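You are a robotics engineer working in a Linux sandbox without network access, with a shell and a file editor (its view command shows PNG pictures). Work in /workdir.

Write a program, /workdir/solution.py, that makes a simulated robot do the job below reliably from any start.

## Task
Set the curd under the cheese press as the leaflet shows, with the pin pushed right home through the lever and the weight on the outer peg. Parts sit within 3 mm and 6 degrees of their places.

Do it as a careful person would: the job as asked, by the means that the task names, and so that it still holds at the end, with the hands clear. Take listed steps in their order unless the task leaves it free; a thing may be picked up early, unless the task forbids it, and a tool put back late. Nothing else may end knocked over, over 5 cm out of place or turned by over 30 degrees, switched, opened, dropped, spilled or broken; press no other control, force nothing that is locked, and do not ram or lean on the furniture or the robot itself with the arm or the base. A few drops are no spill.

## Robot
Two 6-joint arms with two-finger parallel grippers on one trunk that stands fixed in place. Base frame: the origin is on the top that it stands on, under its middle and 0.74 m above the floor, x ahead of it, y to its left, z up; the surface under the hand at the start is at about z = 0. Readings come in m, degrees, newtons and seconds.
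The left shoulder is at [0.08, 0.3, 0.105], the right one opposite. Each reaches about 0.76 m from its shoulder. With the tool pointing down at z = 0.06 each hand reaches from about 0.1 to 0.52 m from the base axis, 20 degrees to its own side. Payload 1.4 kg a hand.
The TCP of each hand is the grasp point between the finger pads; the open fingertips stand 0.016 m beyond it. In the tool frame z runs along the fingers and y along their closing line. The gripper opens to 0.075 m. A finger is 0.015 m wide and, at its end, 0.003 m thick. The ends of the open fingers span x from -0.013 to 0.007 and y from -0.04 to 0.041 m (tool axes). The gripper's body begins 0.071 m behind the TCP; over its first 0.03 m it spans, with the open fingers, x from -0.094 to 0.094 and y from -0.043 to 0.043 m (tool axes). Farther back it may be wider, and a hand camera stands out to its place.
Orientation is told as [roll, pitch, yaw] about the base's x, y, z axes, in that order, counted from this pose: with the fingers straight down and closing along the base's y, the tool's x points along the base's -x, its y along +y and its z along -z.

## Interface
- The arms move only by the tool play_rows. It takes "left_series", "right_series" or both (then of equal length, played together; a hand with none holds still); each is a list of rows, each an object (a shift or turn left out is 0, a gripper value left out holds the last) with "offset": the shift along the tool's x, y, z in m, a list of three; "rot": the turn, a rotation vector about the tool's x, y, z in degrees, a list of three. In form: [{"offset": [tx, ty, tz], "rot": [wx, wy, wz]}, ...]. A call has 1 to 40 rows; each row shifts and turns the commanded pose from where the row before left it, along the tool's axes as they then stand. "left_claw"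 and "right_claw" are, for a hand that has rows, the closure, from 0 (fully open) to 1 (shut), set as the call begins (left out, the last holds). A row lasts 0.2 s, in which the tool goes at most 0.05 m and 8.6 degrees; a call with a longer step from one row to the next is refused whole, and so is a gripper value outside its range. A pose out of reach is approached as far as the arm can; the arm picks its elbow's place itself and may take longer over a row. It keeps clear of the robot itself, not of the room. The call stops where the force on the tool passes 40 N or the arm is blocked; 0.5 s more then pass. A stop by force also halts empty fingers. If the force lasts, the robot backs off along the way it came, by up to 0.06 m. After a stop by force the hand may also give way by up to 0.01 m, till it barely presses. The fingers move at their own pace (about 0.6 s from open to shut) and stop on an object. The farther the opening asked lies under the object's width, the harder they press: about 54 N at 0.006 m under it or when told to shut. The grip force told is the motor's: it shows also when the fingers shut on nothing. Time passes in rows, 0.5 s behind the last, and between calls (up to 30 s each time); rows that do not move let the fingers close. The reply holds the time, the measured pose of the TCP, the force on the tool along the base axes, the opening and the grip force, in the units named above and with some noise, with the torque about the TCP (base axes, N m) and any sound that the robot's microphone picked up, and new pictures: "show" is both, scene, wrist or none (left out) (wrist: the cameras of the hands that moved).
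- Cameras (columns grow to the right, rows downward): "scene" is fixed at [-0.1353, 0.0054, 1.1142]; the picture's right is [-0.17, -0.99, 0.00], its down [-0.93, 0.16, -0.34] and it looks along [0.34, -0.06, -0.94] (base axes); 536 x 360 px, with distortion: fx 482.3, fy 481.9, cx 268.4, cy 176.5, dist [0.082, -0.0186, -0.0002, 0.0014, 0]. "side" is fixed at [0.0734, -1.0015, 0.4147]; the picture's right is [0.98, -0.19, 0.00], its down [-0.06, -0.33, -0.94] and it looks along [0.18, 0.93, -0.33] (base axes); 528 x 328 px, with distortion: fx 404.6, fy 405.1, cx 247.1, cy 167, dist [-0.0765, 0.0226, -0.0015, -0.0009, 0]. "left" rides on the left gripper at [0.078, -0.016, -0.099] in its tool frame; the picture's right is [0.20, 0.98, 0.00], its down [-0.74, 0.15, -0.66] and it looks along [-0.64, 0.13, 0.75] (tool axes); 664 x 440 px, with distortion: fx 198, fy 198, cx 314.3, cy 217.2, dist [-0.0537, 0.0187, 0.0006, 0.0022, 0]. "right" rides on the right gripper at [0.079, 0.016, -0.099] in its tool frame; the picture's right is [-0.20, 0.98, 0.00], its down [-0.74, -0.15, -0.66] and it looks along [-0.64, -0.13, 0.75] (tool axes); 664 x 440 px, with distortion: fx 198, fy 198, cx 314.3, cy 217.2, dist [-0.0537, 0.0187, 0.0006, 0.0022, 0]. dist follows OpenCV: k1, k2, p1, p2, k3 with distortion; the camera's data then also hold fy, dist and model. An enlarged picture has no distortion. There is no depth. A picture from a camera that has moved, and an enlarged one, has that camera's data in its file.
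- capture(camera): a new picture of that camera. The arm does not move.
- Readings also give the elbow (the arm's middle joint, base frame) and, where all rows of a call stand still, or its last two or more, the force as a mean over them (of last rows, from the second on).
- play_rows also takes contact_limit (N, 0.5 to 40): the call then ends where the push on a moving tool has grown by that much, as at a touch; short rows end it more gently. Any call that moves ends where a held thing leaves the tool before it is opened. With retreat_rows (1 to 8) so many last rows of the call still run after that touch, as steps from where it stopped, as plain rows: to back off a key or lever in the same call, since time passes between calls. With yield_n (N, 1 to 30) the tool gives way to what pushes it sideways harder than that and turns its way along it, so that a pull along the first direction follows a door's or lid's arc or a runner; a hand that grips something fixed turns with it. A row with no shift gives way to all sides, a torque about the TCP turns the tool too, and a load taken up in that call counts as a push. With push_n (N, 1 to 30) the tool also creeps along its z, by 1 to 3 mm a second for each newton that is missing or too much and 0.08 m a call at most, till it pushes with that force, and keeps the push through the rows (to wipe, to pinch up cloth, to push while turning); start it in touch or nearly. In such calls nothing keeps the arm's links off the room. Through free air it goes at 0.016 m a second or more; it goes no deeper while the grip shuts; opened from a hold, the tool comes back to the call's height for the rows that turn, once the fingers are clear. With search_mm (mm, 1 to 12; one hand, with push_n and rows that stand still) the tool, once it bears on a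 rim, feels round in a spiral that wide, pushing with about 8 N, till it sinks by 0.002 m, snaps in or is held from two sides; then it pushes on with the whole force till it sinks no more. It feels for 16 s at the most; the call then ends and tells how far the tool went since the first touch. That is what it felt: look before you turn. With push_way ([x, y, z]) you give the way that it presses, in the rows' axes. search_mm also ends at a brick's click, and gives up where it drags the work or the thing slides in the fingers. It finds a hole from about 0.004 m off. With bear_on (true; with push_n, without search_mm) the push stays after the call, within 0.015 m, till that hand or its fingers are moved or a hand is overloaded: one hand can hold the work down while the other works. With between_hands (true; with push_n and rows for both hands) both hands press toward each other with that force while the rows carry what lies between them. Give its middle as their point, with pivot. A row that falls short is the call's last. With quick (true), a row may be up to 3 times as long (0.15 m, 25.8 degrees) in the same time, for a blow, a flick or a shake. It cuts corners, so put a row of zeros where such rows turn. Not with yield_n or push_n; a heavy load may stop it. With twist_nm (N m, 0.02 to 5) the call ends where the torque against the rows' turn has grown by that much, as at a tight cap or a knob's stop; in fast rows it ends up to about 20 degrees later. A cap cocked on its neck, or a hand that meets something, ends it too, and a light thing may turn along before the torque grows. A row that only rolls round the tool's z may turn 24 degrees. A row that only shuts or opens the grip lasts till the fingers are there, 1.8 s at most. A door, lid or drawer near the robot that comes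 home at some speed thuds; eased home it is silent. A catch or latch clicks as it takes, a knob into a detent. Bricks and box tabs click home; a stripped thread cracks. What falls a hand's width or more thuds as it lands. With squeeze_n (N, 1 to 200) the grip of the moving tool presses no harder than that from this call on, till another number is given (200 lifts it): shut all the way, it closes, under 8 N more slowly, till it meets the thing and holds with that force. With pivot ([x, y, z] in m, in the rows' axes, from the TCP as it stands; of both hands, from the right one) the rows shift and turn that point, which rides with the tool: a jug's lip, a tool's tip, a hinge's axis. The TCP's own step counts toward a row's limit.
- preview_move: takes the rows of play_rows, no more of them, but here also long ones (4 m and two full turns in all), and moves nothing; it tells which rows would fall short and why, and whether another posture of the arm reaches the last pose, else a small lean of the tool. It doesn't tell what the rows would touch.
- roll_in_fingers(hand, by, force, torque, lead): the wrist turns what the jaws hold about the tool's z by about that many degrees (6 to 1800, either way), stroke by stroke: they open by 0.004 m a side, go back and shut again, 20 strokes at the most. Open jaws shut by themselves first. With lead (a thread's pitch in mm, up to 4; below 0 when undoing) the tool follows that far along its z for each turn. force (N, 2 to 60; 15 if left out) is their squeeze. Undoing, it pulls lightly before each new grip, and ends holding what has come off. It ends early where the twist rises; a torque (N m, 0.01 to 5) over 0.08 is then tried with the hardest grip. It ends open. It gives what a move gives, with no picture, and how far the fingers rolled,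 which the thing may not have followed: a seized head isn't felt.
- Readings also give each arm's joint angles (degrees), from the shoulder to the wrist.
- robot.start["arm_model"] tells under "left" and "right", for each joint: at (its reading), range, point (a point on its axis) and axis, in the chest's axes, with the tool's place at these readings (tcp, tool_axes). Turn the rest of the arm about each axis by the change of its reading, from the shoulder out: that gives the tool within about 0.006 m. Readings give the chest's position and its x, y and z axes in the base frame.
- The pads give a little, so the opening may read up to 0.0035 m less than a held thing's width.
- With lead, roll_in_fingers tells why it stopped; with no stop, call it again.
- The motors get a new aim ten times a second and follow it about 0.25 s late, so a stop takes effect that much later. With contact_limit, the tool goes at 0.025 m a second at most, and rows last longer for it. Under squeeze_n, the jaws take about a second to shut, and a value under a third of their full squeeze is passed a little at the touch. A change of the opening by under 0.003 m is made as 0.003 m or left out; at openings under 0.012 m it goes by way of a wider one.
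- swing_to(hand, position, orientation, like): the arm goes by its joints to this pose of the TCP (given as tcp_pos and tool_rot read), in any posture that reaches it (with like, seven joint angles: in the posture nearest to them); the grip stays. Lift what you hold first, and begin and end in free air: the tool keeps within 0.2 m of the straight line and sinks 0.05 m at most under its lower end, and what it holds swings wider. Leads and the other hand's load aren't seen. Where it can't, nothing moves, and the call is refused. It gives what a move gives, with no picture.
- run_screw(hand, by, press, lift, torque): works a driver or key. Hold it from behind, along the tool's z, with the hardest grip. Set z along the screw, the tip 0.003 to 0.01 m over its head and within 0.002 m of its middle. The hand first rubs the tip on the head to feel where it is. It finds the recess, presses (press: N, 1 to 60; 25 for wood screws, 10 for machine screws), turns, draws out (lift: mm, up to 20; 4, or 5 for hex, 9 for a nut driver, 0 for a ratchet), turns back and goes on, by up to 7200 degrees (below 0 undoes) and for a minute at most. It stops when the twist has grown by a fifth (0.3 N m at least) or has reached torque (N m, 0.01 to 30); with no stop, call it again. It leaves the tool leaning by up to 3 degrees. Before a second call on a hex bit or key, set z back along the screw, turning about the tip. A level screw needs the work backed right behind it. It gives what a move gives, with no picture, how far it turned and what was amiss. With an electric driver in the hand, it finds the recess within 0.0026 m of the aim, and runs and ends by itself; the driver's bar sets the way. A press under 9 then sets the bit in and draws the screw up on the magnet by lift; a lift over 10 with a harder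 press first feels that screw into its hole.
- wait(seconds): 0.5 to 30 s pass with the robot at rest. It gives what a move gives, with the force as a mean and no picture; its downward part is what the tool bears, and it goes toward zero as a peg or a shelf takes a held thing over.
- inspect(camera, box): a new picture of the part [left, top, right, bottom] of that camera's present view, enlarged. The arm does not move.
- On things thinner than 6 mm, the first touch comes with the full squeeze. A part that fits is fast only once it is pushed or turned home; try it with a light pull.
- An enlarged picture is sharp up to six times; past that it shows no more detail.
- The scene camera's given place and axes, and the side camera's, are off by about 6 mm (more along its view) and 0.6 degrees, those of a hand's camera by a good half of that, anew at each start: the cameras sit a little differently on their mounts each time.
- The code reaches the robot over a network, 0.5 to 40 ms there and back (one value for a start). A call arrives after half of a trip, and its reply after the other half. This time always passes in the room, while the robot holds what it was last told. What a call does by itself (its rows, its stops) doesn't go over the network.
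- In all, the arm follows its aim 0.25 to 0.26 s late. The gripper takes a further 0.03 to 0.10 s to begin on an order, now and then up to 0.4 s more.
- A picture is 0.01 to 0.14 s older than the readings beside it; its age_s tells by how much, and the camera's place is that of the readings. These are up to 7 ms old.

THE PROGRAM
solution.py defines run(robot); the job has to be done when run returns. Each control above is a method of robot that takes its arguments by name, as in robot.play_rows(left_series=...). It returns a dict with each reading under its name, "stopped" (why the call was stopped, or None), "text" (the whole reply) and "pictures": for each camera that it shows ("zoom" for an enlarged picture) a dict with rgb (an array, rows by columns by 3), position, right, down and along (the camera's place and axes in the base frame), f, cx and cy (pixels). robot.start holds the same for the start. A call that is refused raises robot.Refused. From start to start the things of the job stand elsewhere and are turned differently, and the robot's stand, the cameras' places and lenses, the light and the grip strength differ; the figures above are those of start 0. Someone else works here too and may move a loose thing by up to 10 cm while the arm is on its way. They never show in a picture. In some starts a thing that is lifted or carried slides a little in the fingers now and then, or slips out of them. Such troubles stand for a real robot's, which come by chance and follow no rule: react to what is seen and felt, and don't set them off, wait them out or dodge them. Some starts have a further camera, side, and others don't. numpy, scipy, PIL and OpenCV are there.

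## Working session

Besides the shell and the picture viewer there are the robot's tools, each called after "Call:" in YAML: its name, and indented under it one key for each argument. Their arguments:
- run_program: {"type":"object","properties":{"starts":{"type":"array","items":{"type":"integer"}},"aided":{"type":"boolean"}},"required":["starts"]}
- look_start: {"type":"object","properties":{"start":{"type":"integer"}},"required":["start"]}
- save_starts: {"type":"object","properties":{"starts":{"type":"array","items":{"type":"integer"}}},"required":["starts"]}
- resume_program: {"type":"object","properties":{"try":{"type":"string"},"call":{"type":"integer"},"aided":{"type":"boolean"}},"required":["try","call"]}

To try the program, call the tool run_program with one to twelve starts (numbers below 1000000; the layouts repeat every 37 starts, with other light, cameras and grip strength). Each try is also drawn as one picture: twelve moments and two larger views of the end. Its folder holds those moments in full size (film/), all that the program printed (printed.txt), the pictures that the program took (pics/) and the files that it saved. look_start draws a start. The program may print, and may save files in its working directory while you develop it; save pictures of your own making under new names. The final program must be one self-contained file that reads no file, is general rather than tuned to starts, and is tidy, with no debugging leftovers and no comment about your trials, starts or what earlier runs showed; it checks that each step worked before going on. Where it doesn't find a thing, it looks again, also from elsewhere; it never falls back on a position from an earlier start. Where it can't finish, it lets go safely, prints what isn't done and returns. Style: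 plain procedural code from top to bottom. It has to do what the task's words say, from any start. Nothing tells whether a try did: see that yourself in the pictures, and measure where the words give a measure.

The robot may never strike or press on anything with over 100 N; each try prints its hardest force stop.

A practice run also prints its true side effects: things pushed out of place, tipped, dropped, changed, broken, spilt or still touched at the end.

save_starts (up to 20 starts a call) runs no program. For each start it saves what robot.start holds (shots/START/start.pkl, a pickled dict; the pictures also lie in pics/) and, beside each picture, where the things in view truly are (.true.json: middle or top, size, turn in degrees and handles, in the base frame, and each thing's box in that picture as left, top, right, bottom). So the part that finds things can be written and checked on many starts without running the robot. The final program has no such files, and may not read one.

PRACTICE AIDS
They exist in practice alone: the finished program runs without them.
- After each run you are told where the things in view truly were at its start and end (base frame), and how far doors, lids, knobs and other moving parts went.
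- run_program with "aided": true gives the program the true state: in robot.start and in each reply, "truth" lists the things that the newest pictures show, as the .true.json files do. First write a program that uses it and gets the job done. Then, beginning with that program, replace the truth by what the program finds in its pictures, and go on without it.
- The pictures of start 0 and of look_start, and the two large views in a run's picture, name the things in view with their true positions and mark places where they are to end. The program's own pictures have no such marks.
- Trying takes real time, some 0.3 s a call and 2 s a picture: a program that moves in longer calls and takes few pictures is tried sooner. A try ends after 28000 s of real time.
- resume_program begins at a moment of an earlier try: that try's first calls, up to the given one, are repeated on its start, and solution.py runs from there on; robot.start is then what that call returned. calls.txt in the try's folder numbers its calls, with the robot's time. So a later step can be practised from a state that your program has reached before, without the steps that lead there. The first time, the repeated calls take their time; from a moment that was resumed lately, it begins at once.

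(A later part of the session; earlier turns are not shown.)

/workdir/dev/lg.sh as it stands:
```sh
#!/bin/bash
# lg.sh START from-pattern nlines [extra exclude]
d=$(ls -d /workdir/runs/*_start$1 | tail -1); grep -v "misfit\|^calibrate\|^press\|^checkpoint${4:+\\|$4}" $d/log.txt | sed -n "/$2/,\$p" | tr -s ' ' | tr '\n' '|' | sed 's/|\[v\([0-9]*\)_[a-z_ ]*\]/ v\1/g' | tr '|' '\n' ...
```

```bash
cd /workdir; cat src/e_motion.py; cd dev; ./lg.sh 207 "===== pin" 110 ripening | cut -c1-170
```

```text
# ---------------------------------------------------------------- moving

JOINT_REACH = np.array([0.35, 0.45, 0.4, 0.27, 0.2, 0.15])
JOINT_SIGNS = {hand: np.array([sign, 1, 1, 1, sign, sign]) for hand, sign in zip(HANDS, (-1, 1))}
READY = np.radians([0, -20, 90, 60, 0, 0])
# The way from ready to leaning back out of the scene camera's view; its rows straddle the base axis.
LEANING_BACK = np.linspace(READY, np.radians([0, -65, 52, 70, 0, 0]), 13)


def note_readings(cell, reply):
    for hand, arm in cell["arms"].items():
        if hand + "_tcp_pos" in reply:
            arm.update(read=read_tool(reply, hand), gap=reply[hand + "_finger_gap"], force=np.array(reply[hand + "_contact_force"]))
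            rough = np.radians(np.delete(reply[hand + "_joint angles"], 2) - (0, 0, 0, 0, 90, 0)) * JOINT_SIGNS[hand]
            exact = solve_joints(hand, arm["read"])
            arm["q"] = exact if abs(exact - rough).max() < DEG else rough


def rows_through(arm, tools):
    tools = np.concatenate([[arm["read"]], tools])
    return [dict(offset=step[:3].tolist(), rot=np.degrees(step[3:]).tolist()) for step in untwist(inverse(tools[:-1]) @ tools[1:])]


def play(cell, arm, tools, **options):
    """Take the tool through poses, given as the arm reads them. Tells why it stopped, if it did."""
    rows = rows_through(arm, tools)
    for batch in batches(len(rows), 40):
        reply = cell["robot"].play_rows(**{arm["hand"] + "_series": rows[batch]}, **options)
        note_readings(cell, reply)
        if reply["stopped"]:
            return reply["stopped"]
    return None


def robot_agrees(cell, arm, tool):
    """Ask the robot whether it would take the tool to this pose, or would keep it off its own body."""
    q = np.linspace(arm["q"], posture_for(arm, tool), 21)[1:]
    text = cell["robot"].preview_move(**{arm["hand"] + "_series": rows_through(arm, link_frames(arm["hand"], q)[-1])})["text"]
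    return "no clear posture" not in text or f"{len(q)} (" not in text


def play_joints(cell, arm, corners, pace=0.04, **options):
    """Go along straight lines in joint space, at most the pace in a row, easing in and out."""
    corners = np.vstack([arm["q"], corners])
    fine = np.vstack([np.linspace(a, b, 40)[1:] for a, b in zip(corners, corners[1:])])
    fine = np.vstack([arm["q"], fine])
    tools = link_frames(arm["hand"], fine)[-1]
    steps = untwist(inverse(tools[:-1]) @ tools[1:])
    effort = np.maximum(np.linalg.norm(steps[:, :3], axis=1) / pace, np.linalg.norm(steps[:, 3:], axis=1) / min(7.5 * DEG, 4 * pace))
    effort = np.r_[0, np.cumsum(effort + 1e-9)]
    beats = np.arange(int(effort[-1]) + 3)
    speeds = np.minimum(np.minimum(beats + 1, beats[::-1] + 1) / 3, 1)
    marks = np.cumsum(speeds) / speeds.sum() * effort[-1]
    rows = np.stack([np.interp(marks, effort, joint) for joint in fine.T], -1)
    return play(cell, arm, link_frames(arm["hand"], rows)[-1], **options)


def expect_free(cell, stopped):
    if stopped:
        cell["upset"] = True
        raise Trouble(stopped)


def lean_over(cell, arm, postures):
    """Go on from the nearest of these postures to the last. Tells if the arm got there."""
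    for _ in range(5):
        nearest = abs(postures - arm["q"])[:, 1:4].sum(1).argmin()
        if nearest == len(postures) - 1:
            return True
        play(cell, arm, link_frames(arm["hand"], postures[nearest:])[-1])
    return False


def joint_distance(a, b):
    return np.linalg.norm((a - b) * JOINT_REACH, axis=-1)


def lift_toward_ready(q, share):
    return q + share * (READY - q) * (0, 1, 1, 1, 1, 0)


def shortest_free_way(nodes, free):
    """The corners of the shortest free way from the first posture to the second, through any of the others, or None."""
    lengths, checked = joint_distance(nodes[:, None], nodes) + 0.02, set()
    for _ in range(400):
        before = dijkstra(lengths, indices=1, return_predecessors=True)[1]
        if before[0] < 0:
            break
        route = [0]
        while route[-1] != 1:
            route.append(before[route[-1]])
        for a, b in zip(route, route[1:]):
            if (a, b) not in checked and not free(np.linspace(nodes[a], nodes[b], 2 + int(lengths[a, b] / 0.012))).all():
                lengths[a, b] = lengths[b, a] = 0
                break
            checked.add((a, b))
        else:
            return nodes[route[1:]]
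    return None


def find_path(cell, arm, goal):
    """Corners of a short way through joint space that keeps clear of everything."""
    solids, ends = obstacles(cell, arm), np.array([arm["q"], goal])
    margin = 18 * MM if arm["calibrated"] else 45 * MM
    at_ends = clearance(arm, ends, solids)

    def free(q):
        need = np.minimum(at_ends - 3 * MM + recovery * joint_distance(q[:, None], ends), margin).min(1)
        return (clearance(arm, q, solids) > need) & (joint_room(arm, q) > min(2 * DEG, joint_room(arm, ends).min() - DEG))

    between = [ends[0] + share * (ends[1] - ends[0]) for share in (0, 0.25, 0.5, 0.75, 1)]
    raised = [joints_for(arm, shift(rise * Z) @ true_frames(arm, q)[-1]) for q in between for rise in (0.03, 0.06, 0.1, 0.15)]
    folded = np.array([lift_toward_ready(q, share) for q in between for share in (0.15, 0.3, 0.5, 0.75, 1)])
    for recovery, scatter in ((0.2, 20 * DEG), (0.1, 30 * DEG), (0.04, 12 * DEG), (0.04, 40 * DEG)):
        nodes = np.vstack([raised, folded, np.repeat(folded, 4, 0) + cell["dice"].normal(0, scatter, (4 * len(folded), 6))])
        nodes = nodes[joint_room(arm, nodes) > 3 * DEG]
        corners = shortest_free_way(np.vstack([ends, nodes[free(nodes)]]), free)
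        if corners is not None:
            return corners
    raise Trouble(f"the {arm['hand']} arm has no free way")


def stand_up(cell, arm):
    if arm["q"][1] < -35 * DEG and joint_room(arm, arm["q"]) < -0.2:
        lean_over(cell, arm, LEANING_BACK[::-1])


def travel(cell, arm, goal):
    """Go through free air to a posture."""
    stand_up(cell, arm)
    for _ in range(3):
        expect_free(cell, play_joints(cell, arm, find_path(cell, arm, goal), 0.025 if arm["held"] else 0.04))
        if joint_distance(arm["q"], goal) < 0.03:
            return
    raise Trouble(f"the {arm['hand']} arm does not get where it should")


def parked(arm):
    return joint_distance(arm["q"], LEANING_BACK[-1]) < 0.05


def park(cell, arm):
    for _ in range(0 if parked(arm) else 3):
        travel(cell, arm, READY)
        if lean_over(cell, arm, LEANING_BACK):
            return


def make_way(cell, arm):
    for other in cell["arms"].values():
        if other is not arm:
            park(cell, other)


def glide(cell, arm, tool, pace=0.012, **options):
    """Move the tool along a straight line, as far as the arm reaches. Tells why it stopped, if it did."""
    start = tool_pose(arm)
    gap = gap_between(start, tool)
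    count = int(max(np.linalg.norm(gap[:3]) / pace, np.linalg.norm(gap[3:]) / (4 * DEG))) + 1
    tools = nudged(start, np.linspace(0, 1, count + 1)[1:, None] * gap)
    tools = tools[np.logical_and.accumulate(joint_room(arm, joints_for(arm, tools)) > -7 * DEG)]
    return play(cell, arm, link_frames(arm["hand"], posture_for(arm, tools))[-1], **options) if len(tools) else None


def miss(frame, goal):
    """How far a pose is from its goal, counting a degree as a millimetre."""
    angle = np.arccos((((frame[..., :3, :3] * goal[..., :3, :3]).sum((-1, -2)) - 1) / 2).clip(-1, 1))
    return np.hypot(np.linalg.norm(frame[..., :3, 3] - goal[..., :3, 3], axis=-1), angle * MM / DEG)


def settle(cell, arm, tool, tolerance):
    """Bring the tool to a pose through free air, correcting for what the soft joints leave over."""
    attainable = true_frames(arm, posture_for(arm, tool))[-1]
    if not miss(attainable, tool) < 10 * MM:
        raise Trouble(f"the {arm['hand']} arm does not reach there")
    tool = attainable
    for _ in range(5):
        if miss(tool_pose(arm), tool) < tolerance:
            break
        expect_free(cell, glide(cell, arm, tool))
    say("settle", np.round(gap_between(tool_pose(arm), tool) * UNITS, 2), _)  #dbg
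    if miss(tool_pose(arm), tool) > 5 * MM:
        raise Trouble(f"the {arm['hand']} arm does not get where it should")


def feel_to(cell, arm, tool, limit, pace=0.004):
    """Move in a straight line until the pose is reached or something is in the way. Gives the distance left."""
    left = np.inf
    for _ in range(3):
        glide(cell, arm, tool, pace, contact_limit=limit)
        before, left = left, np.linalg.norm(gap_between(tool_pose(arm), tool)[:3])
        say("feel", np.round(gap_between(tool_pose(arm), tool) * UNITS, 1), arm["force"])  #dbg
        if left < 2 * MM or left > before - 1.5 * MM:
            break
    return left


def set_fingers(cell, arm, gap, squeeze=30):
    if gap == 0 or abs(gap - arm["gap"]) > 3 * MM:
        closure = {arm["hand"] + "_claw": float(np.clip(1 - gap / OPEN, 0, 1))}
        play(cell, arm, np.array([arm["read"]] * (2 if gap else 4)), squeeze_n=squeeze, **closure)


def withdraw(cell, arm):
    glide(cell, arm, tool_pose(arm) @ shift(-0.045 * Z), 0.008)


===== pin
choose pin [4.83 -inf] 6.33 left None
plan left 4.83 44 [ 12. 27. 93. 54. -7. -70.] vetoes 0
look pin 0.91 [-0.4 1.2 0.8 0.2 -0. -0.3] [449.1 388.8 10.8] v101
plan left 4.79 44 [ 12. 27. 93. 54. -7. -70.] vetoes 0
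settle [-0.12 0.26 -0.57 -0.05 -0. 0.05] 2
look pin 0.93 [-0.2 1.3 0.1 0.1 -0. 0.1] [448.8 390.1 11. ] v102
plan left 4.76 44 [ 12. 27. 93. 54. -7. -70.] vetoes 0
settle [ 0.08 -0.46 0.47 -0.04 -0.01 0.08] 4
feel [ 2.7 1.1 -2.7 -0.1 -0. 0.1] [ 0.9 -0.1 1.7]
feel [-0.4 -1.7 1.8 -0. -0.1 -0.1] [-6.5 -2. -0.7]
TRUE pivot pin [450, 386, 10] 77
closed pin 0.0186 [-1.2 -1.4 1.4 -0. -0. -0.1]
TRUE pivot pin [449, 386, 48] 77 v103
grip pin 0.92 0.92 [ 0.1 -0.3 0. -0.1 -0.1 -0.5] 0.0186
plan left -0.3 0 [ 6. -17. 116. 65. -25. 11.] vetoes 0
TRUE pivot pin [233, 404, 173] 48 v104
grip pin 0.92 0.92 [ 0. -0. -0.1 -0. -0.1 -0. ] 0.0186
TRUE pivot pin [234, 404, 149] 48 v105 v106
grip pin 0.84 0.84 [-0.1 0. 0.2 0.1 -1.9 0.4] 0.0186
TRUE pivot pin [242, 407, 150] 47
TRUE pivot pin [243, 407, 150] 47
TRUE pivot pin [242, 407, 149] 47
settle [ 0.54 -0.52 0.6 0.07 -0.1 -0.03] 4
TRUE pivot pin [248, 406, 150] 47
feel [ 7.9 0.7 -0.9 0.1 -2.2 0. ] [-4.8 -0.1 -0.5]
feel [ 7.7 0.6 -0.5 -0.1 -1.9 -0.1] [-2.6 -2.2 6. ] v107
grip pin 0.88 0.88 [-0. 0. -0.1 -0. 1.4 -0.1] 0.0186
inside pin [8.1 0.5 3.1]
TRUE pivot pin [249, 406, 149] 47 v108 v109
grip pin 0.89 0.89 [ 0.1 -0. -0.2 -0. 0.2 -0. ] 0.0186
TRUE pivot pin [244, 406, 150] 47
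TRUE pivot pin [242, 406, 150] 48
TRUE pivot pin [241, 405, 150] 47
TRUE pivot pin [240, 405, 151] 47
TRUE pivot pin [241, 405, 149] 47
settle [ 0.3 0.39 0.57 -0.09 -0.04 -0.09] 4
TRUE pivot pin [250, 406, 150] 48
feel [ 5.7 0.1 -0.4 0.2 -1.6 -0.2] [-4.9 -1.4 -2. ]
feel [ 5. 0.6 -0.5 0.2 -1.5 -0. ] [-0.8 -2.3 4. ] v110
grip pin 0.87 0.87 [-0. -0. 0. 0. -0.1 0. ] 0.0186
inside pin [5.2 0.7 1.5]
TRUE pivot pin [245, 407, 151] 47 v111 v112
grip pin 0.92 0.92 [ 0. 0. -0. -0. 0.2 -0. ] 0.0186
TRUE pivot pin [244, 408, 148] 47
TRUE pivot pin [243, 408, 148] 48
TRUE pivot pin [242, 407, 148] 48
TRUE pivot pin [241, 407, 149] 48
settle [ 0.97 -0.34 -0.64 0.04 0.16 -0.13] 4
TRUE pivot pin [248, 407, 148] 47
feel [ 8.2 0.6 -0.6 -0.1 -1.7 -0.1] [-5. 0. 1.8]
feel [ 7.8 0.5 -0.3 0. -2.4 -0.1] [-5.2 -2. 6.3] v113
grip pin 0.91 0.91 [ 0. 0. 0.2 0. -1.4 0. ] 0.0186
inside pin [8.1 0.6 1.3]
TRUE pivot pin [249, 407, 148] 48 v114 v115
grip pin 0.9 0.9 [-0. 0. 0. 0. -0.1 0.1] 0.0186
TRUE pivot pin [244, 403, 151] 48
TRUE pivot pin [243, 404, 151] 48
TRUE pivot pin [242, 404, 152] 48
TRUE pivot pin [243, 404, 152] 48
TRUE pivot pin [242, 404, 152] 48
settle [-0.57 -0.29 -0.13 0.01 -0.14 -0.09] 4
TRUE pivot pin [250, 404, 151] 48
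feel [ 6.4 0.7 -0.2 -0.3 -0.9 0. ] [-4.4 1. -5.2]
TRUE pivot pin [254, 405, 151] 48
feel [ 2.6 -0.1 0.1 0.2 -0.9 0.1] [-1.5 -0.2 -1.7]
feel [ 2.1 0.3 0.1 0.3 -0.7 -0.1] [ 0.1 2.4 -4.1] v116
grip pin 0.9 0.9 [-0. -0. 0. 0. 0. 0.] 0.0186
inside pin [2.2 0.4 0.8]
TRUE push rod [300, 316, 116] 0
TRUE pivot pin [281, 405, 150] 48
feel [10.3 0.6 0.3 0.1 -1.9 -0.4] [-10. 5.1 -10.6]
feel [ 9.7 0.6 0.4 0.1 -2.2 -0.5] [-6.3 1.6 -5.2] v117
grip pin 0.94 0.94 [ 0.2 -0. -0.1 0. -1. 0.1] 0.0186
inside pin [10.3 1. 1.3]
TRUE pivot pin [265, 404, 149] 49 v118 v119
grip pin 0.8 0.8 [-0.3 -0.2 0.4 0.1 1.5 0.5] 0.0186
TRUE pivot pin [241, 407, 151] 49
TRUE pivot pin [241, 408, 150] 49
TRUE pivot pin [241, 407, 149] 49
TRUE pivot pin [241, 406, 149] 49
settle [ 0.05 0.8 0.4 0.07 0.02 -0.11] 4
TRUE pivot pin [248, 406, 150] 49
feel [ 7.8 0.6 -1.4 0.1 -1.7 0. ] [-6.5 -1.9 0.9]
feel [ 7.4 0.6 -0.4 -0.2 -1.9 0.1] [-3.3 -1.6 6.6] v120
grip pin 0.92 0.92 [-0. 0.2 -0.2 -0. 2.4 -0.2] 0.0186
inside pin [7.8 0.2 4.2]
TRUE pivot pin [246, 408, 151] 49 v121 v122
grip pin 0.91 0.91 [ 0.1 0. -0.1 -0. 0.4 -0.1] 0.0186
TRUE pivot pin [242, 409, 146] 49
TRUE pivot pin [244, 409, 146] 49
TRUE pivot pin [242, 409, 146] 49
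settle [-0.16 -0.1 0.22 0.07 0.38 0.07] 4
TRUE pivot pin [247, 408, 145] 49
feel [ 9. 1.2 1.1 -0.1 -2. 0.1] [-3.7 1.9 -3.1]
feel [ 8.2 1.7 0.2 0.3 -2.7 -0.2] [-7.1 1.9 -3.5] v123
grip pin 0.86 0.86 [ 0. -0. -0. -0. -0.1 -0.1] 0.0186
inside pin [8.7 1.9 2.6]
TRUE pivot pin [247, 410, 148] 49 v124 v125
grip pin 0.91 0.91 [ 0. 0. -0. 0. 0.1 0. ] 0.0186
TRUE pivot pin [246, 403, 154] 50
TRUE pivot pin [243, 402, 154] 49
TRUE pivot pin [242, 402, 154] 49
settle [-0.04 0.34 0.11 0.21 -0.01 -0.05] 3
TRUE pivot pin [250, 404, 152] 49
feel [ 6.2 -1.2 1.4 -0.5 -1.3 0.1] [-3.8 2.7 -4. ]
feel [ 5.8 -0.6 0.9 -0.2 -1.7 -0.3] [-4.6 1.9 -6.6] v126
grip pin 0.9 0.9 [ 0. -0.1 -0.1 -0. -0. -0. ] 0.0186
inside pin [6.1 1.4 1.7]
TRUE pivot pin [243, 402, 156] 49
```

```bash
cd /workdir; ls runs/055_start207/*.pkl | grep cp; cat src/y_debug.py; sed -n 1,286p src/b_shapes.py | grep -n -i "pin\|post\|cheek" | cut -c1-200; grep -n "def held_back" -A14 src/i_plan.py; grep -n "def seat_error" -A12 src/*.py | cut -c1-200
```

```text
runs/055_start207/cp056_dish.pkl
runs/055_start207/cp090_mould.pkl
runs/055_start207/cp131_curd.pkl
runs/055_start207/cp172_follower.pkl
runs/055_start207/cp212_rod.pkl
runs/055_start207/cp249_pin.pkl
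runs/055_start207/cp278_lever.pkl
runs/055_start207/cp315_lever.pkl
runs/055_start207/cp354_lever.pkl
runs/055_start207/cp413_pin.pkl
runs/055_start207/cp531_pin.pkl
runs/055_start207/cp582_weight.pkl
import pickle, time  #dbg
UNITS = np.array([1e3] * 3 + [1 / DEG] * 3)  #dbg
SNAPS = [0]; TRUE = {}  #dbg
np.set_printoptions(suppress=True, linewidth=200)  #dbg
def say(*a):  #dbg
    with open("log.txt", "a") as f: print(*a, file=f)  #dbg
def snap(tag, view, things, **more):  #dbg
    SNAPS[0] += 1  #dbg
    pickle.dump(dict({k: view[k] for k in ("rgb", "f", "centre", "at", "hiders")}, ref=view["log"].mean((0, 1)), tone=view["tone"].mean((0, 1)), things=dict(things), **more), open(f"v{SNAPS[0]:03d}_{tag}.pkl", "wb"))  #dbg
    say(f"[v{SNAPS[0]:03d}_{tag}]")  #dbg
import glob  #dbg
class Counted:  #dbg
    def __init__(s, r, n=0): s.r = r; s.n = n; s.start = r.start; s.Refused = r.Refused  #dbg
    def __getattr__(s, k):  #dbg
        def f(**a):  #dbg
            out = getattr(s.r, k)(**a); s.n += 1  #dbg
            if k == "preview_move": return out  #dbg
            for t in out.get("truth") or []:  #dbg
                if isinstance(t, dict) and TRUE.get(t["name"]) != t["centre"]: TRUE[t["name"]] = t["centre"]; say("TRUE", t["name"], np.round(np.array(t["centre"]) * 1000).astype(int).tolist(), t.get("tilt"))  #dbg
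            t = [l for l in out["text"].split("\n") if not l.startswith(("left_", "right_", "chest", "t:", "left joints", "right joints")) and "cx and cy" not in l]  #dbg
            if t and "changed by as much" not in t[0]: say("TEXT", s.n + 2, k, t)  #dbg
            return out  #dbg
        return f  #dbg
def checkpoint(cell, tag):  #dbg
    n = cell["robot"].n + 2  #dbg
    pickle.dump(dict({k: v for k, v in cell.items() if k != "robot"}, start=cell["robot"].start, n=n - 2), open(f"cp{n:03d}_{tag}.pkl", "wb")); say("checkpoint", n, tag)  #dbg
def resume(robot):  #dbg
    cell = min((pickle.load(open(f, "rb")) for p in RESUME.split() for f in glob.glob("/workdir/runs/" + p)), key=lambda c: sum(miss(c["arms"][h]["read"], read_tool(robot.start, h)) for h in HANDS if h + "_tcp_pos" in robot.start))  #dbg
    cell["robot"] = Counted(robot, cell.pop("n")); cell["robot"].start = cell.pop("start"); note_readings(cell, robot.start)  #dbg
    cell.setdefault("doubted", None); return cell  #dbg
101:    spins = turn(2, np.arange(count) * 2 * np.pi / count)[:, :3, :3]
105:            parts = [spins @ v for v in ((radius * MM, 0, height * MM), Y, normals[i - 1], normals[i])]
150:    """Origin on the table under the ring's middle; x runs along the lever, away from the post."""
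220:    "pin": body([turned_edges([(0, -20), (8.5, -20), (9.9, -18.7), (9.9, 0), (4, 0), (4, 43.3), (2.3, 47.3), (0, 47.3)],
227:    "pin rest": blocks_body([((-22, -35, 0), (22, 35, 5)), ((-11, 5, 5), (-6, 28, 27)), ((6, 5, 5), (11, 28, 27)),
151:def held_back(name, grips):
152-    """How far above its seat the curd is let go, as the fingers do not fit into the mould."""
153-    if name != "curd":
154-        return np.zeros(len(grips))
155-    return PARTS[name]["entry"] + 4 * MM - carry(grips, FINGER_BALLS[:, :3])[..., 2].min(1)
156-
157-
158-def seat_ratings(cell, arm, name, grips, widths):
159-    """Ratings for putting a part into its seat, and the routes from there outward."""
160-    seat, entry, short = seat_of(cell, name), PARTS[name]["entry"], held_back(name, grips)
161-    rocks, retreat = (ROCKS, 0.02) if name == "lever" else (np.zeros(1), 0.045)
162-    lowest = shift(short[:, None, None] * Z) @ backed_out(name, seat, 3 * MM * (name == "pin")) @ grips[:, None]
163-    hover = backed_out(name, seat, entry + HOVER) @ grips[:, None]
164-    routes = np.stack([lowest, lowest @ shift(-retreat / 2 * Z), lowest @ shift(-retreat * Z),
165-                       shift(0.022 * np.outer(1 - rocks, Z)) @ hover, hover], 2)
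src/i_plan.py:103:def seat_error(name, seat, frame):
src/i_plan.py-104-    """How far a part stands out of its seat, how far it is beside it, and its tilt."""
src/i_plan.py-105-    local = inverse(seat) @ frame
src/i_plan.py-106-    tilt = np.linalg.norm(untwist(local)[3:]) if name == "lever" else np.arccos(min(local[2, 2], 1))
src/i_plan.py-107-    return (frame[:3, 3] - seat[:3, 3]) @ way_out(name, seat), np.linalg.norm(local[:2, 3]), tilt
src/i_plan.py-108-
src/i_plan.py-109-
src/i_plan.py-110-def rate_routes(cell, arm, name, routes, able, gaps):
src/i_plan.py-111-    """How comfortable it is for the arm to pass through each route of tool poses (grips x spins); -inf if it cannot."""
src/i_plan.py-112-    scores = np.full(able.shape, -np.inf)
src/i_plan.py-113-    q = joints_for(arm, routes[able])
src/i_plan.py-114-    room = joint_room(arm, q).min(-1)
src/i_plan.py-115-    reached = room > -5 * DEG
```

```bash
cd /workdir; for d in runs/05[0-5]_start*; do n=$(grep -c "inside pin" $d/log.txt 2>/dev/null); echo -n "$(basename $d | sed s/_start/:/)=$n "; done; echo; for p in dish mould curd follower rod lever weight; do echo -n "$p: "; for d in runs/05[0125]_start*; do n=$(grep -c "inside $p" $d/log.txt 2>/dev/null); echo -n "$n "; done; echo; done; cat runs/05[0125]_start*/log.txt | grep TROUBLE | cut -c1-70 | sort | uniq -c | sort -rn
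```

```text
050:148=2 050:151=2 050:154=2 050:157=2 050:160=2 050:163=2 050:166=2 050:169=2 050:172=2 050:175=2 050:177=2 050:179=5 051:149=2 051:152=2 051:155=2 051:158=2 051:161=2 051:164=2 051:167=2 051:170=2 051:173=2 051:174=2 051:176=2 051:178=2 052:185=2 052:186=2 052:187=2 052:188=2 052:189=2 052:190=2 052:191=2 052:192=2 052:193=2 052:194=2 052:195=2 052:196=2 053:187=0 054:187=0 055:197=3 055:198=11 055:199=2 055:200=3 055:201=2 055:202=2 055:203=2 055:204=2 055:205=2 055:206=2 055:207=10 055:208=3 
dish: 1 1 1 1 1 1 1 1 1 1 1 1 1 1 1 1 1 1 1 1 1 1 1 1 1 1 1 1 1 1 1 1 1 1 1 1 1 1 1 1 1 1 1 1 1 1 1 1 
mould: 1 1 1 1 1 1 1 1 1 1 1 1 1 1 1 1 1 1 1 1 1 1 1 1 1 1 1 1 1 1 1 1 1 1 1 1 1 1 1 1 1 1 1 1 1 1 1 1 
curd: 1 1 1 1 1 1 1 1 1 1 1 1 1 1 1 1 1 1 1 1 1 1 1 1 1 1 1 1 1 1 1 1 1 1 1 1 1 1 1 1 1 1 1 1 1 1 1 1 
follower: 1 1 1 1 1 1 1 1 1 1 1 1 1 1 1 1 1 1 1 1 1 1 1 1 1 1 1 1 1 1 1 1 1 1 1 1 1 1 1 1 1 1 1 1 1 1 1 1 
rod: 1 1 1 1 1 1 1 1 1 1 1 1 1 1 1 1 1 1 1 1 1 1 1 1 1 1 1 1 1 1 1 1 1 1 1 1 1 1 1 1 1 1 1 1 1 1 1 1 
lever: 2 2 2 2 2 2 5 2 2 2 4 2 2 3 2 2 2 2 2 6 2 2 2 2 2 2 2 2 2 2 2 2 2 2 2 2 2 2 2 2 2 2 6 2 2 2 2 2 
weight: 1 1 1 1 1 1 1 1 1 1 1 1 1 1 1 1 1 1 1 1 1 1 1 1 1 1 57 1 1 1 1 1 1 1 1 1 1 1 1 1 1 1 1 1 1 1 1 1 
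     10 TROUBLE the rod is not where it was 
      6 TROUBLE the weight does not go in 
      3 TROUBLE the lever is no longer in its place 
      3 TROUBLE stopped in row 6 (right hand): the held thing left the tool; t
      3 TROUBLE stopped in row 6 (left hand): the held thing left the tool; th
      2 TROUBLE the rod cannot be taken as planned 
      2 TROUBLE stopped in row 1 (right hand): the held thing left the tool; t
      1 TROUBLE the rod cannot be taken as it lies 
      1 TROUBLE the right arm does not get where it should 
      1 TROUBLE the pin does not go in 
      1 TROUBLE the lever is not in the fingers as it should be 
      1 TROUBLE the lever does not sit right 
      1 TROUBLE the fingers did not close on the rod as they should 
      1 TROUBLE the dish is not where it was 
      1 TROUBLE the curd is not in the fingers as it should be 
      1 TROUBLE stopped in row 9 (left hand): the held thing left the tool; th
      1 TROUBLE stopped in row 7 (right hand): the held thing left the tool; t
      1 TROUBLE stopped in row 5 (left hand): the held thing left the tool; th
      1 TROUBLE stopped in row 12 (left hand): the held thing left the tool; t
```

```bash
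cd /workdir/dev; for s in 197 200 208 198; do echo "=========== $s"; ./lg.sh $s "===== pin" 400 ripening | grep -v "^look\|^plan\|^choose" | awk '/^settle/{n++} {print}' | sed -n '/grip pin/,/===== weight/p' | cut -c1-120 | head -$([ $s = 198 ] && echo 110 || echo 34); done; sed -n 145,165p ../src/b_shapes.py; grep -n '"pin":' -A3 ../src/b_shapes.py
```

```text
=========== 197
grip pin 0.86 0.86 [ 0.3 0.3 -0.1 -0. -0. 0. ] 0.0184
TRUE pivot pin [232, 2, 174] 120 v166
grip pin 0.91 0.91 [ 0.2 -0. -0.2 -0. -0. -0.1] 0.0184
TRUE pivot pin [234, 5, 149] 120 v167 v168
grip pin 0.81 0.81 [ 0.1 0. 0.1 -0. -2.2 -0.3] 0.0184
TRUE pivot pin [242, 7, 148] 118
TRUE pivot pin [241, 6, 148] 119
settle [ 0.61 0.51 0.23 0.31 -0.2 -0.31] 4
TRUE pivot pin [247, 6, 147] 118
feel [ 6.9 0.8 -0.5 -0.3 -1.7 -0.2] [-4. 0.4 1.2]
feel [ 6.2 1.1 0.1 0.1 -1.8 -0.8] [-8.6 -1.9 -0.7] v169
grip pin 0.93 0.93 [-0.2 0. -0.1 0. 2.7 0.1] 0.0184
inside pin [6.6 1.2 4.7] v170 v171
grip pin 0.87 0.87 [ 0.1 -0. -0.1 0. 0.6 0.1] 0.0184
TRUE pivot pin [243, 5, 149] 119
settle [-0.21 -0.27 0.27 -0.01 0.11 0.2 ] 2
TRUE pivot pin [255, 5, 149] 119
feel [ 0.6 0.3 0.1 -0.1 -0.2 0.3] [-3.7 -2.4 -2.1] v172
grip pin 0.88 0.88 [ 0. -0. -0. 0. -0.2 0. ] 0.0184
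inside pin [0.6 0.4 0.4]
TRUE press lever [301, -105, 158] 0
TRUE pivot pin [262, 4, 151] 118
feel [25.6 2.6 -3.3 -0.4 -6.5 -2.6] [-11.9 -4.2 1.7]
TRUE press lever [301, -103, 158] 0
TRUE pivot pin [291, 5, 149] 118
feel [-1.3 0.7 0.9 0.2 0.5 -0.1] [-6.1 0. 3.3] v173
grip pin 0.88 0.88 [ 0.2 -0.1 0.1 0. -2.3 0. ] 0.0186
inside pin [-1.2 1.2 2.8]
settle [-0.09 0.02 0.87 0.12 0.01 0.15] 2
TRUE pivot pin [293, 5, 149] 124
push [ 3.2 -0.5 1.4 -0.4 -5. -2.6] [-12.8 -3. 4. ] v175
placed pin True 0.96 [ 0.8 0.5 -0.7 1.4 -0.8 0. ] v176
seated pin [0.7 0.9 1.6]
===== weight
=========== 200
grip pin 0.94 0.94 [-0.4 0.2 0. 0.1 -0.3 0.5] 0.0185
TRUE pivot pin [232, 402, 173] 29 v092
grip pin 0.92 0.92 [ 0.1 0. -0.1 -0. -0. -0.1] 0.0185
TRUE pivot pin [234, 404, 149] 29 v093 v094
grip pin 0.93 0.93 [-0. 0. 0. 0. 0. 0.] 0.0185
TRUE pivot pin [241, 405, 149] 29
TRUE pivot pin [242, 405, 150] 29
TRUE pivot pin [242, 405, 151] 29
TRUE pivot pin [241, 405, 150] 29
settle [ 0.68 0.28 0.04 -0.07 0.07 0.17] 4
TRUE pivot pin [251, 405, 150] 29
feel [ 5.3 -0.2 -0.2 0. -1.4 -0.1] [-4.3 0.3 -0.9]
TRUE pivot pin [251, 406, 149] 29
feel [ 5.1 -0.4 0.1 -0.1 -1.2 -0.1] [-3.5 -0.7 -1. ] v095
grip pin 0.91 0.91 [ 0.1 -0. 0. -0. -0.7 -0.1] 0.0185
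inside pin [5.4 0.5 0.6]
TRUE pivot pin [243, 405, 151] 30 v096 v097
grip pin 0.92 0.92 [-0. 0. 0. -0. 0.3 -0. ] 0.0185
TRUE pivot pin [243, 405, 150] 29
TRUE pivot pin [242, 405, 151] 29
TRUE pivot pin [242, 405, 150] 29
settle [ 0.17 0.4 -0.02 0.06 0.05 0.13] 4
TRUE pivot pin [250, 405, 149] 29
feel [ 5.8 -0.2 0.9 0.1 -1.2 0.2] [-4.4 -0.7 0.1]
TRUE pivot pin [259, 405, 150] 29
feel [-1.8 0.1 0.4 -0.1 -0. -0.2] [ 0.1 0.2 -3.9] v098
grip pin 0.88 0.88 [ 0.1 -0. -0.1 -0. -1.2 -0.1] 0.0185
inside pin [-1.7 0.2 1.1]
TRUE cheese curd [299, 316, 48] 0
TRUE wooden follower [300, 316, 90] 0
TRUE pivot pin [293, 405, 150] 29
feel [ 0.1 0.3 -0.3 0.1 -0.2 0. ] [-5.2 2.4 -3.3] v099
grip pin 0.85 0.85 [ 0.1 -0. -0.2 0. 0.3 0. ] 0.0185
inside pin [0.3 0.8 0.8]
=========== 208
grip pin 0.69 0.84 [-1.4 0.4 -0.4 0. 0.1 0.2] 0.0185
TRUE pivot pin [233, 3, 171] 17 v092
grip pin 0.89 0.89 [ 0.2 0. -0.2 0.1 0.1 0.7] 0.0185
TRUE pivot pin [234, 6, 150] 18 v093 v094
grip pin 0.9 0.9 [ 0.1 0.1 -0.1 -0. -1. -0.1] 0.0185
TRUE pivot pin [241, 5, 148] 19
TRUE pivot pin [243, 7, 150] 19
TRUE pivot pin [241, 5, 149] 18
TRUE pivot pin [241, 4, 147] 18
TRUE pivot pin [242, 6, 150] 18
settle [-0.3 -0.06 -0.72 -0.08 0.11 -0.05] 4
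TRUE pivot pin [249, 6, 149] 19
feel [ 5.5 0.7 -0.3 -0. -1.4 -0.7] [-6.9 -2.6 -2. ]
feel [ 4.7 0.8 0.7 0.2 -0.9 -0.5] [-1.9 1.8 4.6] v095
grip pin 0.95 0.95 [ 0. -0. -0. -0. -0.3 -0.2] 0.0185
inside pin [5. 1.1 0.7]
TRUE pivot pin [244, 7, 149] 19 v096
TRUE pivot pin [243, 7, 149] 19 v097
grip pin 0.91 0.91 [ 0. 0. 0. -0. -0.1 -0. ] 0.0185
TRUE pivot pin [242, 6, 150] 19
TRUE pivot pin [241, 6, 150] 18
TRUE pivot pin [241, 5, 148] 18
TRUE pivot pin [241, 5, 149] 18
settle [ 0.39 0.05 0.37 0.2 -0.01 -0.06] 4
TRUE pivot pin [256, 5, 150] 19
feel [-0. 0.2 -0.4 0. 0.3 0.1] [-5.3 -2.7 -3.4] v098
grip pin 0.91 0.91 [-0. -0. -0. -0. -0.1 -0. ] 0.0185
inside pin [-0.1 0.6 0.4]
TRUE pivot pin [287, 6, 150] 19
feel [ 4.4 0.5 -0.2 -0.4 -1.1 -0.2] [-2.1 -2.1 -0.5]
TRUE pivot pin [290, 5, 150] 18
feel [ 0.8 0.9 -0.1 0.4 -0.5 -0.3] [-4.6 -2.4 -2.8] v099
grip pin 0.91 0.91 [ 0.1 0. -0. -0. -1.2 -0.1] 0.0185
inside pin [1. 1. 0.7]
=========== 198
grip pin 0.92 0.92 [-0.3 0.3 -0.4 -0.1 -0.1 -0.3] 0.0184
TRUE pivot pin [232, 104, 172] 7 v097
grip pin 0.95 0.95 [ 0.2 0. -0.3 0. 0. 0.1] 0.0184
TRUE pivot pin [234, 105, 150] 7 v098 v099
grip pin 0.89 0.89 [ 0. 0. -0.1 -0. 0.1 -0. ] 0.0184
TRUE pivot pin [242, 103, 149] 7
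TRUE pivot pin [242, 105, 149] 7
TRUE pivot pin [243, 104, 149] 7
TRUE pivot pin [243, 105, 149] 7
TRUE pivot pin [242, 104, 148] 7
settle [ 0.39 0.66 1.07 0.08 -0.05 -0.05] 4
TRUE pivot pin [253, 105, 150] 8
feel [ 3.4 0.2 -0.9 -0.1 -0.8 0. ] [-3.3 -4.7 -1.8]
TRUE pivot pin [259, 105, 149] 7
feel [-2.8 -0.8 -0.3 -0.1 0.3 0.2] [1.7 4.3 4.3] v100
grip pin 0.89 0.89 [ 0. 0. -0.1 0. -0.3 0. ] 0.0184
inside pin [-2.9 0.9 0.7]
TRUE press lever [301, -7, 158] 0
TRUE pivot pin [260, 104, 150] 8
feel [27.1 2.3 -1.6 -0.6 -5.5 -3.4] [-13. -4.1 -0.1]
feel [24.7 2.6 -1.2 -0. -5.9 -3.6] [-18.1 -5.4 1. ]
TRUE pivot pin [260, 104, 149] 7
feel [22.5 3. -0.1 -0. -5.1 -3.5] [-24.8 -5.8 -1.7] v101
grip pin 0.84 0.84 [ 0.3 -0.2 -0.5 0. -0.8 0.1] 0.0184
inside pin [24.1 2.8 5.1]
TRUE pivot pin [260, 106, 146] 9 v102 v103
grip pin 0.89 0.89 [ 0.5 0.2 -0.5 0. -1.4 0. ] 0.0184
TRUE pivot pin [260, 106, 147] 8
TRUE pivot pin [260, 106, 149] 4
TRUE pivot pin [251, 106, 150] 3
TRUE pivot pin [244, 108, 151] 4
TRUE pivot pin [241, 105, 149] 4
settle [ 1.07 0.03 0.06 -0.23 -0.07 -0.45] 4
TRUE pivot pin [251, 105, 150] 4
feel [ 4.7 0.8 -0.8 -0.1 -0.8 -0.2] [-5.8 -4.9 -1.3]
TRUE pivot pin [251, 105, 151] 4
feel [ 4.1 1.3 -1.2 0. -1.1 -0.2] [-5.8 -5.8 -0.6] v104
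grip pin 0.9 0.9 [ 0. 0. -0.1 -0. 1.6 -0.1] 0.0184
inside pin [4.4 1.4 2.6]
TRUE pivot pin [260, 104, 151] 5
feel [26.1 2.9 -1.9 0.1 -6.4 -3.5] [-16.9 -6.6 0.8]
TRUE pivot pin [260, 103, 151] 4
feel [24. 3.3 -1. 0.1 -5.7 -3.4] [-21. -5.6 -0.7]
TRUE pivot pin [260, 103, 150] 2
feel [21.8 3.7 0.3 0. -4.8 -3.2] [-24.6 -4. -0.9] v105
grip pin 0.89 0.89 [ 0.6 -0. -0.2 0. -1.8 0.1] 0.0184
inside pin [23.5 3.4 5.5]
TRUE pivot pin [260, 106, 146] 9 v106 v107
grip pin 0.89 0.89 [ 0.7 0. -0.8 0. -1.9 0.2] 0.0184
TRUE pivot pin [260, 107, 146] 8
TRUE pivot pin [260, 107, 147] 7
TRUE pivot pin [254, 107, 148] 5
TRUE pivot pin [244, 107, 151] 4
TRUE pivot pin [242, 105, 149] 4
settle [ 0.35 -1.23 -1.15 -0.32 -0.08 -0.23] 4
TRUE pivot pin [250, 105, 148] 4
feel [ 5.1 0.1 -0. -0.3 -1.1 -0.6] [-7.1 -6.4 -1.9]
feel [ 4.3 0.4 -0.4 -0. -1.1 -0.6] [-1.4 -0.2 2.8] v108
grip pin 0.91 0.91 [ 0.1 0. -0.1 -0. -2. -0.1] 0.0184
inside pin [4.6 0.8 0.7]
TRUE pivot pin [243, 102, 144] 6
TRUE pivot pin [243, 102, 143] 6 v109 v110
grip pin 0.91 0.91 [ 0. -0. 0. 0. 0. 0.] 0.0184
TRUE pivot pin [242, 107, 153] 4
TRUE pivot pin [242, 105, 152] 4
TRUE pivot pin [242, 104, 152] 4
TRUE pivot pin [241, 104, 151] 4
TRUE pivot pin [242, 104, 151] 4
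settle [ 0.74 0.14 0.4 0.07 -0.14 0.05] 4
TRUE pivot pin [249, 104, 152] 4
feel [ 4.9 1.2 -0.7 0.1 -1.2 -0.1] [-6.7 -3.8 -6.8]
TRUE pivot pin [250, 104, 151] 5
feel [ 3.7 1.5 0.1 0.6 -0.8 -0.5] [-5.6 -3.5 -5.6] v111
grip pin 0.91 0.91 [ 0. 0. -0. -0. -0.4 -0.1] 0.0184
inside pin [3.9 1.5 0.6]
TRUE pivot pin [260, 103, 152] 7
feel [25. 3.5 -2.8 -0. -5.5 -2.7] [-15.7 -4.9 -5.7]
TRUE press lever [301, -6, 158] 0
feel [22.7 4.2 -3. 0.1 -5.4 -2.6] [-14.6 5.7 4.5]
TRUE push rod [300, 16, 116] 0
TRUE pivot pin [260, 103, 153] 8
feel [28.2 3.9 -3.9 -0.1 -7. -3.6] [-2.3 1.8 -1. ] v112
grip pin 0.88 0.88 [-0. -0. 0.1 -0. -0.3 -0.1] 0.0184
inside pin [29.6 4.3 7.2]
TRUE pivot pin [239, 103, 148] 5 v113 v114
grip pin 0.88 0.88 [ 0. -0. -0. -0. 0.1 -0. ] 0.0184
TRUE pivot pin [243, 105, 151] 4
TRUE pivot pin [242, 106, 150] 4
TRUE pivot pin [242, 105, 149] 4
settle [-0.18 -0.08 -0.06 0.03 -0.05 -0.06] 3
TRUE pivot pin [256, 105, 149] 4
feel [ 0.2 0.4 0.3 0. -0.1 -0.1] [-4.4 -4.8 -3. ] v115
grip pin 0.88 0.88 [-0. -0. -0. -0. -0.1 -0. ] 0.0184
inside pin [0.2 0.5 0. ]
TRUE pivot pin [260, 103, 153] 8
feel [26.4 3.6 -4.9 0.1 -6.5 -2.9] [-13.2 -3.8 -1.1]
TRUE pivot pin [260, 103, 152] 8
feel [24. 4.2 -4.2 0.1 -6.1 -2.8] [-13.3 1.7 6.1]
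feel [22.3 4.4 -2.6 -0. -5.3 -3.1] [-21.5 -3.4 5.1] v116
grip pin 0.88 0.88 [ 0.1 -0. 0.1 -0. -1.1 -0.1] 0.0184
inside pin [23.4 4.4 4.9]
TRUE push rod [300, 15, 116] 0
TRUE press lever [300, -3, 158] 0
TRUE pivot pin [263, 106, 146] 9 v117 v118
grip pin 0.89 0.89 [ 0.9 -0.1 -0.9 0. 0. 0.3] 0.0186
TRUE pivot pin [263, 107, 147] 9
TRUE pivot pin [216, 106, 146] 5
settle [25.76 0.69 -1.9 -0.57 -6.64 -3.66] 4
TROUBLE the right arm does not get where it should 
TRUE pivot pin [120, 95, 47] 35 v119
    return [turned_edges([(radius + 1, face), (radius, face), (radius - 1, face - 1)], 20, at @ turn(0, side * np.pi / 2))
            for side in (1, -1)]


def press_body():
    """Origin on the table under the ring's middle; x runs along the lever, away from the post."""
    edges = [block_edges((-125, -65, 0), (155, 65, 20), (40, 20, 0), 2),
             turned_edges([(56, 19), (56, 20), (56, 24), (50.7, 24), (50.7, 20), (50.7, 19)], 60)[:240],
             block_edges((-119, -19.5, 20), (-75, 19.5, 139), (0, 0, 24), 1.6),
             block_edges((-119, -19.5, 139), (-75, 19.5, 166), (0, 0, 6)),
             edge((-75, -7.5, 139), (-75, 7.5, 139), X, Z, 6),
             edge((-117, -16, 168.3), (-117, 16, 168.3), Z, unit(Z - X), 8)]
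    edges += mouth_edges(5.9, 19.5, shift(HINGE))
    solids = [block((-125, -65, 0), (155, 65, 20), "wood"), tube(56, 50.7, 20, 24),
              block((-119, -19.5, 20), (-75, 19.5, 139), "wood"), block((-119, -19.5, 139), (-105.5, 19.5, 167), "wood")]
    for side in (1, -1):
        solids.append(block((-105.5, 7.5 * side, 139), (-75, 19.5 * side, 167), "wood"))
        solids += [tube(8, 0, 20, 26, at=shift((x * MM, 52 * side * MM, 0))) for x in (-112, 142)]
        edges.append(edge((-75, 7.5 * side, 139), (-75, 7.5 * side, 166), X, -side * Y, 8))
        for y, out in ((19.5 * side, side), (7.5 * side, -side)):
            bevel = unit(Z + out * Y)
220:    "pin": body([turned_edges([(0, -20), (8.5, -20), (9.9, -18.7), (9.9, 0), (4, 0), (4, 43.3), (2.3, 47.3), (0, 47.3)],
221-                              24, skip=(4, 5), soft=(2,))],
222-                [tube(9.9, 0, -18.7, 0, "red"), tube(8.5, 0, -20, 0, "red"), tube(4, 0, 0, 43.3), tube(2.3, 0, 43, 47.3)]),
223-    "weight": body([turned_edges([(0, 0), (21, 0), (22.5, 1.3), (22.5, 43), (20.5, 45), (0, 45)])],
```

```bash
cd /workdir/dev; ./lg.sh 198 "===== lever" 400 ripening | sed -n '1,/===== pin/p' | cut -c1-130 | tail -42; echo; for s in $(seq 197 208); do echo -n "$s: "; grep "TRUE push rod\|TRUE press lever\|===== pin" ../runs/055_start$s/log.txt | sed -n '1,/===== pin/p' | grep "lever" | tail -1 | tr '\n' ' '; grep "TRUE press lever" ../runs/055_start$s/log.txt | tail -1 | tr '\n' ' ';  grep "seated lever" ../runs/055_start$s/log.txt | head -1; done
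```

```text
plan right 4.54 98 [ 6. 32. 82. 64. -19. -82.] vetoes 0
settle [-0.17 0.35 -0.37 0.03 0.1 0. ] 3
feel [-1.7 -0.5 -2.5 -0.1 0.5 -0.4] [-3.1 -0.2 1. ]
feel [-0.8 0. -0. -0.1 0.2 -0.2] [ 1.5 -0.4 1.6]
TRUE press lever [467, -246, 35] 0
TRUE lever rest [467, -249, 7] 0
closed lever 0.0136 [ 0. 0.1 0.8 -0.1 0. 0.2]
TRUE press lever [466, -246, 71] 0
TRUE press lever [466, -246, 72] 0 v086
grip lever 0.76 0.76 [-0.9 0.4 1.6 0.2 -0.7 0.1] 0.0136
plan right 2.21 0 [ 49. 20. 72. 74. -13. -40.] vetoes 0
TRUE press lever [301, -11, 195] 10 v087
grip lever 0.86 0.86 [-0.7 -0.3 1.2 -0.4 -0. 0.2] 0.0136
TRUE press lever [301, -9, 183] 11 v088 v089
grip lever 0.79 0.79 [-0.1 -0. 0.2 -0.1 0. 0.1] 0.0136
TRUE press lever [299, -9, 181] 10
TRUE press lever [298, -12, 180] 9
TRUE press lever [298, -12, 179] 9
TRUE press lever [299, -12, 178] 9
TRUE press lever [300, -12, 179] 9
settle [-0.49 -0.16 -0.09 -0.07 0.24 -0.12] 4
TRUE press lever [300, -11, 176] 7
TRUE press lever [301, -10, 175] 7
TRUE press lever [298, -11, 173] 6
TRUE press lever [300, -11, 173] 6
feel [-0.2 -0.5 -2.1 -0.6 0.1 -0.4] [ 0.3 -1.6 -1.6]
TRUE press lever [300, -11, 171] 5
feel [-0.4 -0.1 0.3 0.1 -0.2 -0.3] [-4. -4. -4.] v090
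grip lever 0.82 0.82 [ 0.1 -0. 0. -0. 0.1 0. ] 0.0136
inside lever [-0.2 4. 0.4]
TRUE press lever [300, -9, 162] 1
feel [-0.2 -0.7 0.4 -0.1 0.3 -0.1] [-3.8 -4.9 -5.1]
TRUE press lever [300, -7, 162] 1
TRUE press lever [300, -6, 160] 0
feel [ 0. 0.5 -0.2 0. -0.4 -0. ] [-5.1 -5.6 -5.9] v091
grip lever 0.87 0.87 [-0. 0. 0. 0. 0. -0.] 0.0136
inside lever [-0.1 0.5 0.4]
TRUE push rod [300, 15, 116] 0
TRUE press lever [300, -7, 158] 0 v092
placed lever True 0.72 [ 2.7 0.3 -1.4 -0. -0.3 -0.6] v093
seated lever [-1.4 2.7 0.7]
===== pin

197: TRUE press lever [300, -105, 158] 0 TRUE press lever [300, -103, 158] 0 seated lever [-2.5  2.1  1.3]
198: TRUE press lever [300, -7, 158] 0 TRUE press lever [300, -3, 158] 1 seated lever [-1.4  2.7  0.7]
199: TRUE press lever [299, -4, 158] 0 TRUE press lever [300, -3, 158] 1 seated lever [-1.4  1.2  1.2]
200: TRUE press lever [299, 297, 158] 0 TRUE press lever [300, 297, 158] 1 seated lever [-0.3  1.   0.7]
201: TRUE press lever [300, 48, 158] 0 TRUE press lever [301, 47, 158] 0 seated lever [-3.2  4.6  1.9]
202: TRUE press lever [299, -6, 158] 0 TRUE press lever [300, -3, 158] 0 seated lever [-2.   2.2  1.2]
203: TRUE press lever [300, -203, 158] 0 TRUE press lever [300, -203, 158] 1 seated lever [-3.1  2.2  1.2]
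204: TRUE press lever [300, 48, 158] 0 TRUE press lever [301, 47, 158] 1 seated lever [-1.6  1.9  0.8]
205: TRUE press lever [299, -204, 158] 0 TRUE press lever [300, -203, 158] 0 seated lever [-1.   1.5  1.4]
206: TRUE press lever [250, 45, 158] 0 TRUE press lever [250, 47, 158] 1 seated lever [-1.7  1.8  1.1]
207: TRUE press lever [299, 297, 158] 0 TRUE press lever [299, 297, 158] 1 seated lever [-2.6  3.3  1.8]
208: TRUE press lever [300, -102, 158] 0 TRUE press lever [300, -103, 158] 0 seated lever [-2.1  1.9  1.1]
```

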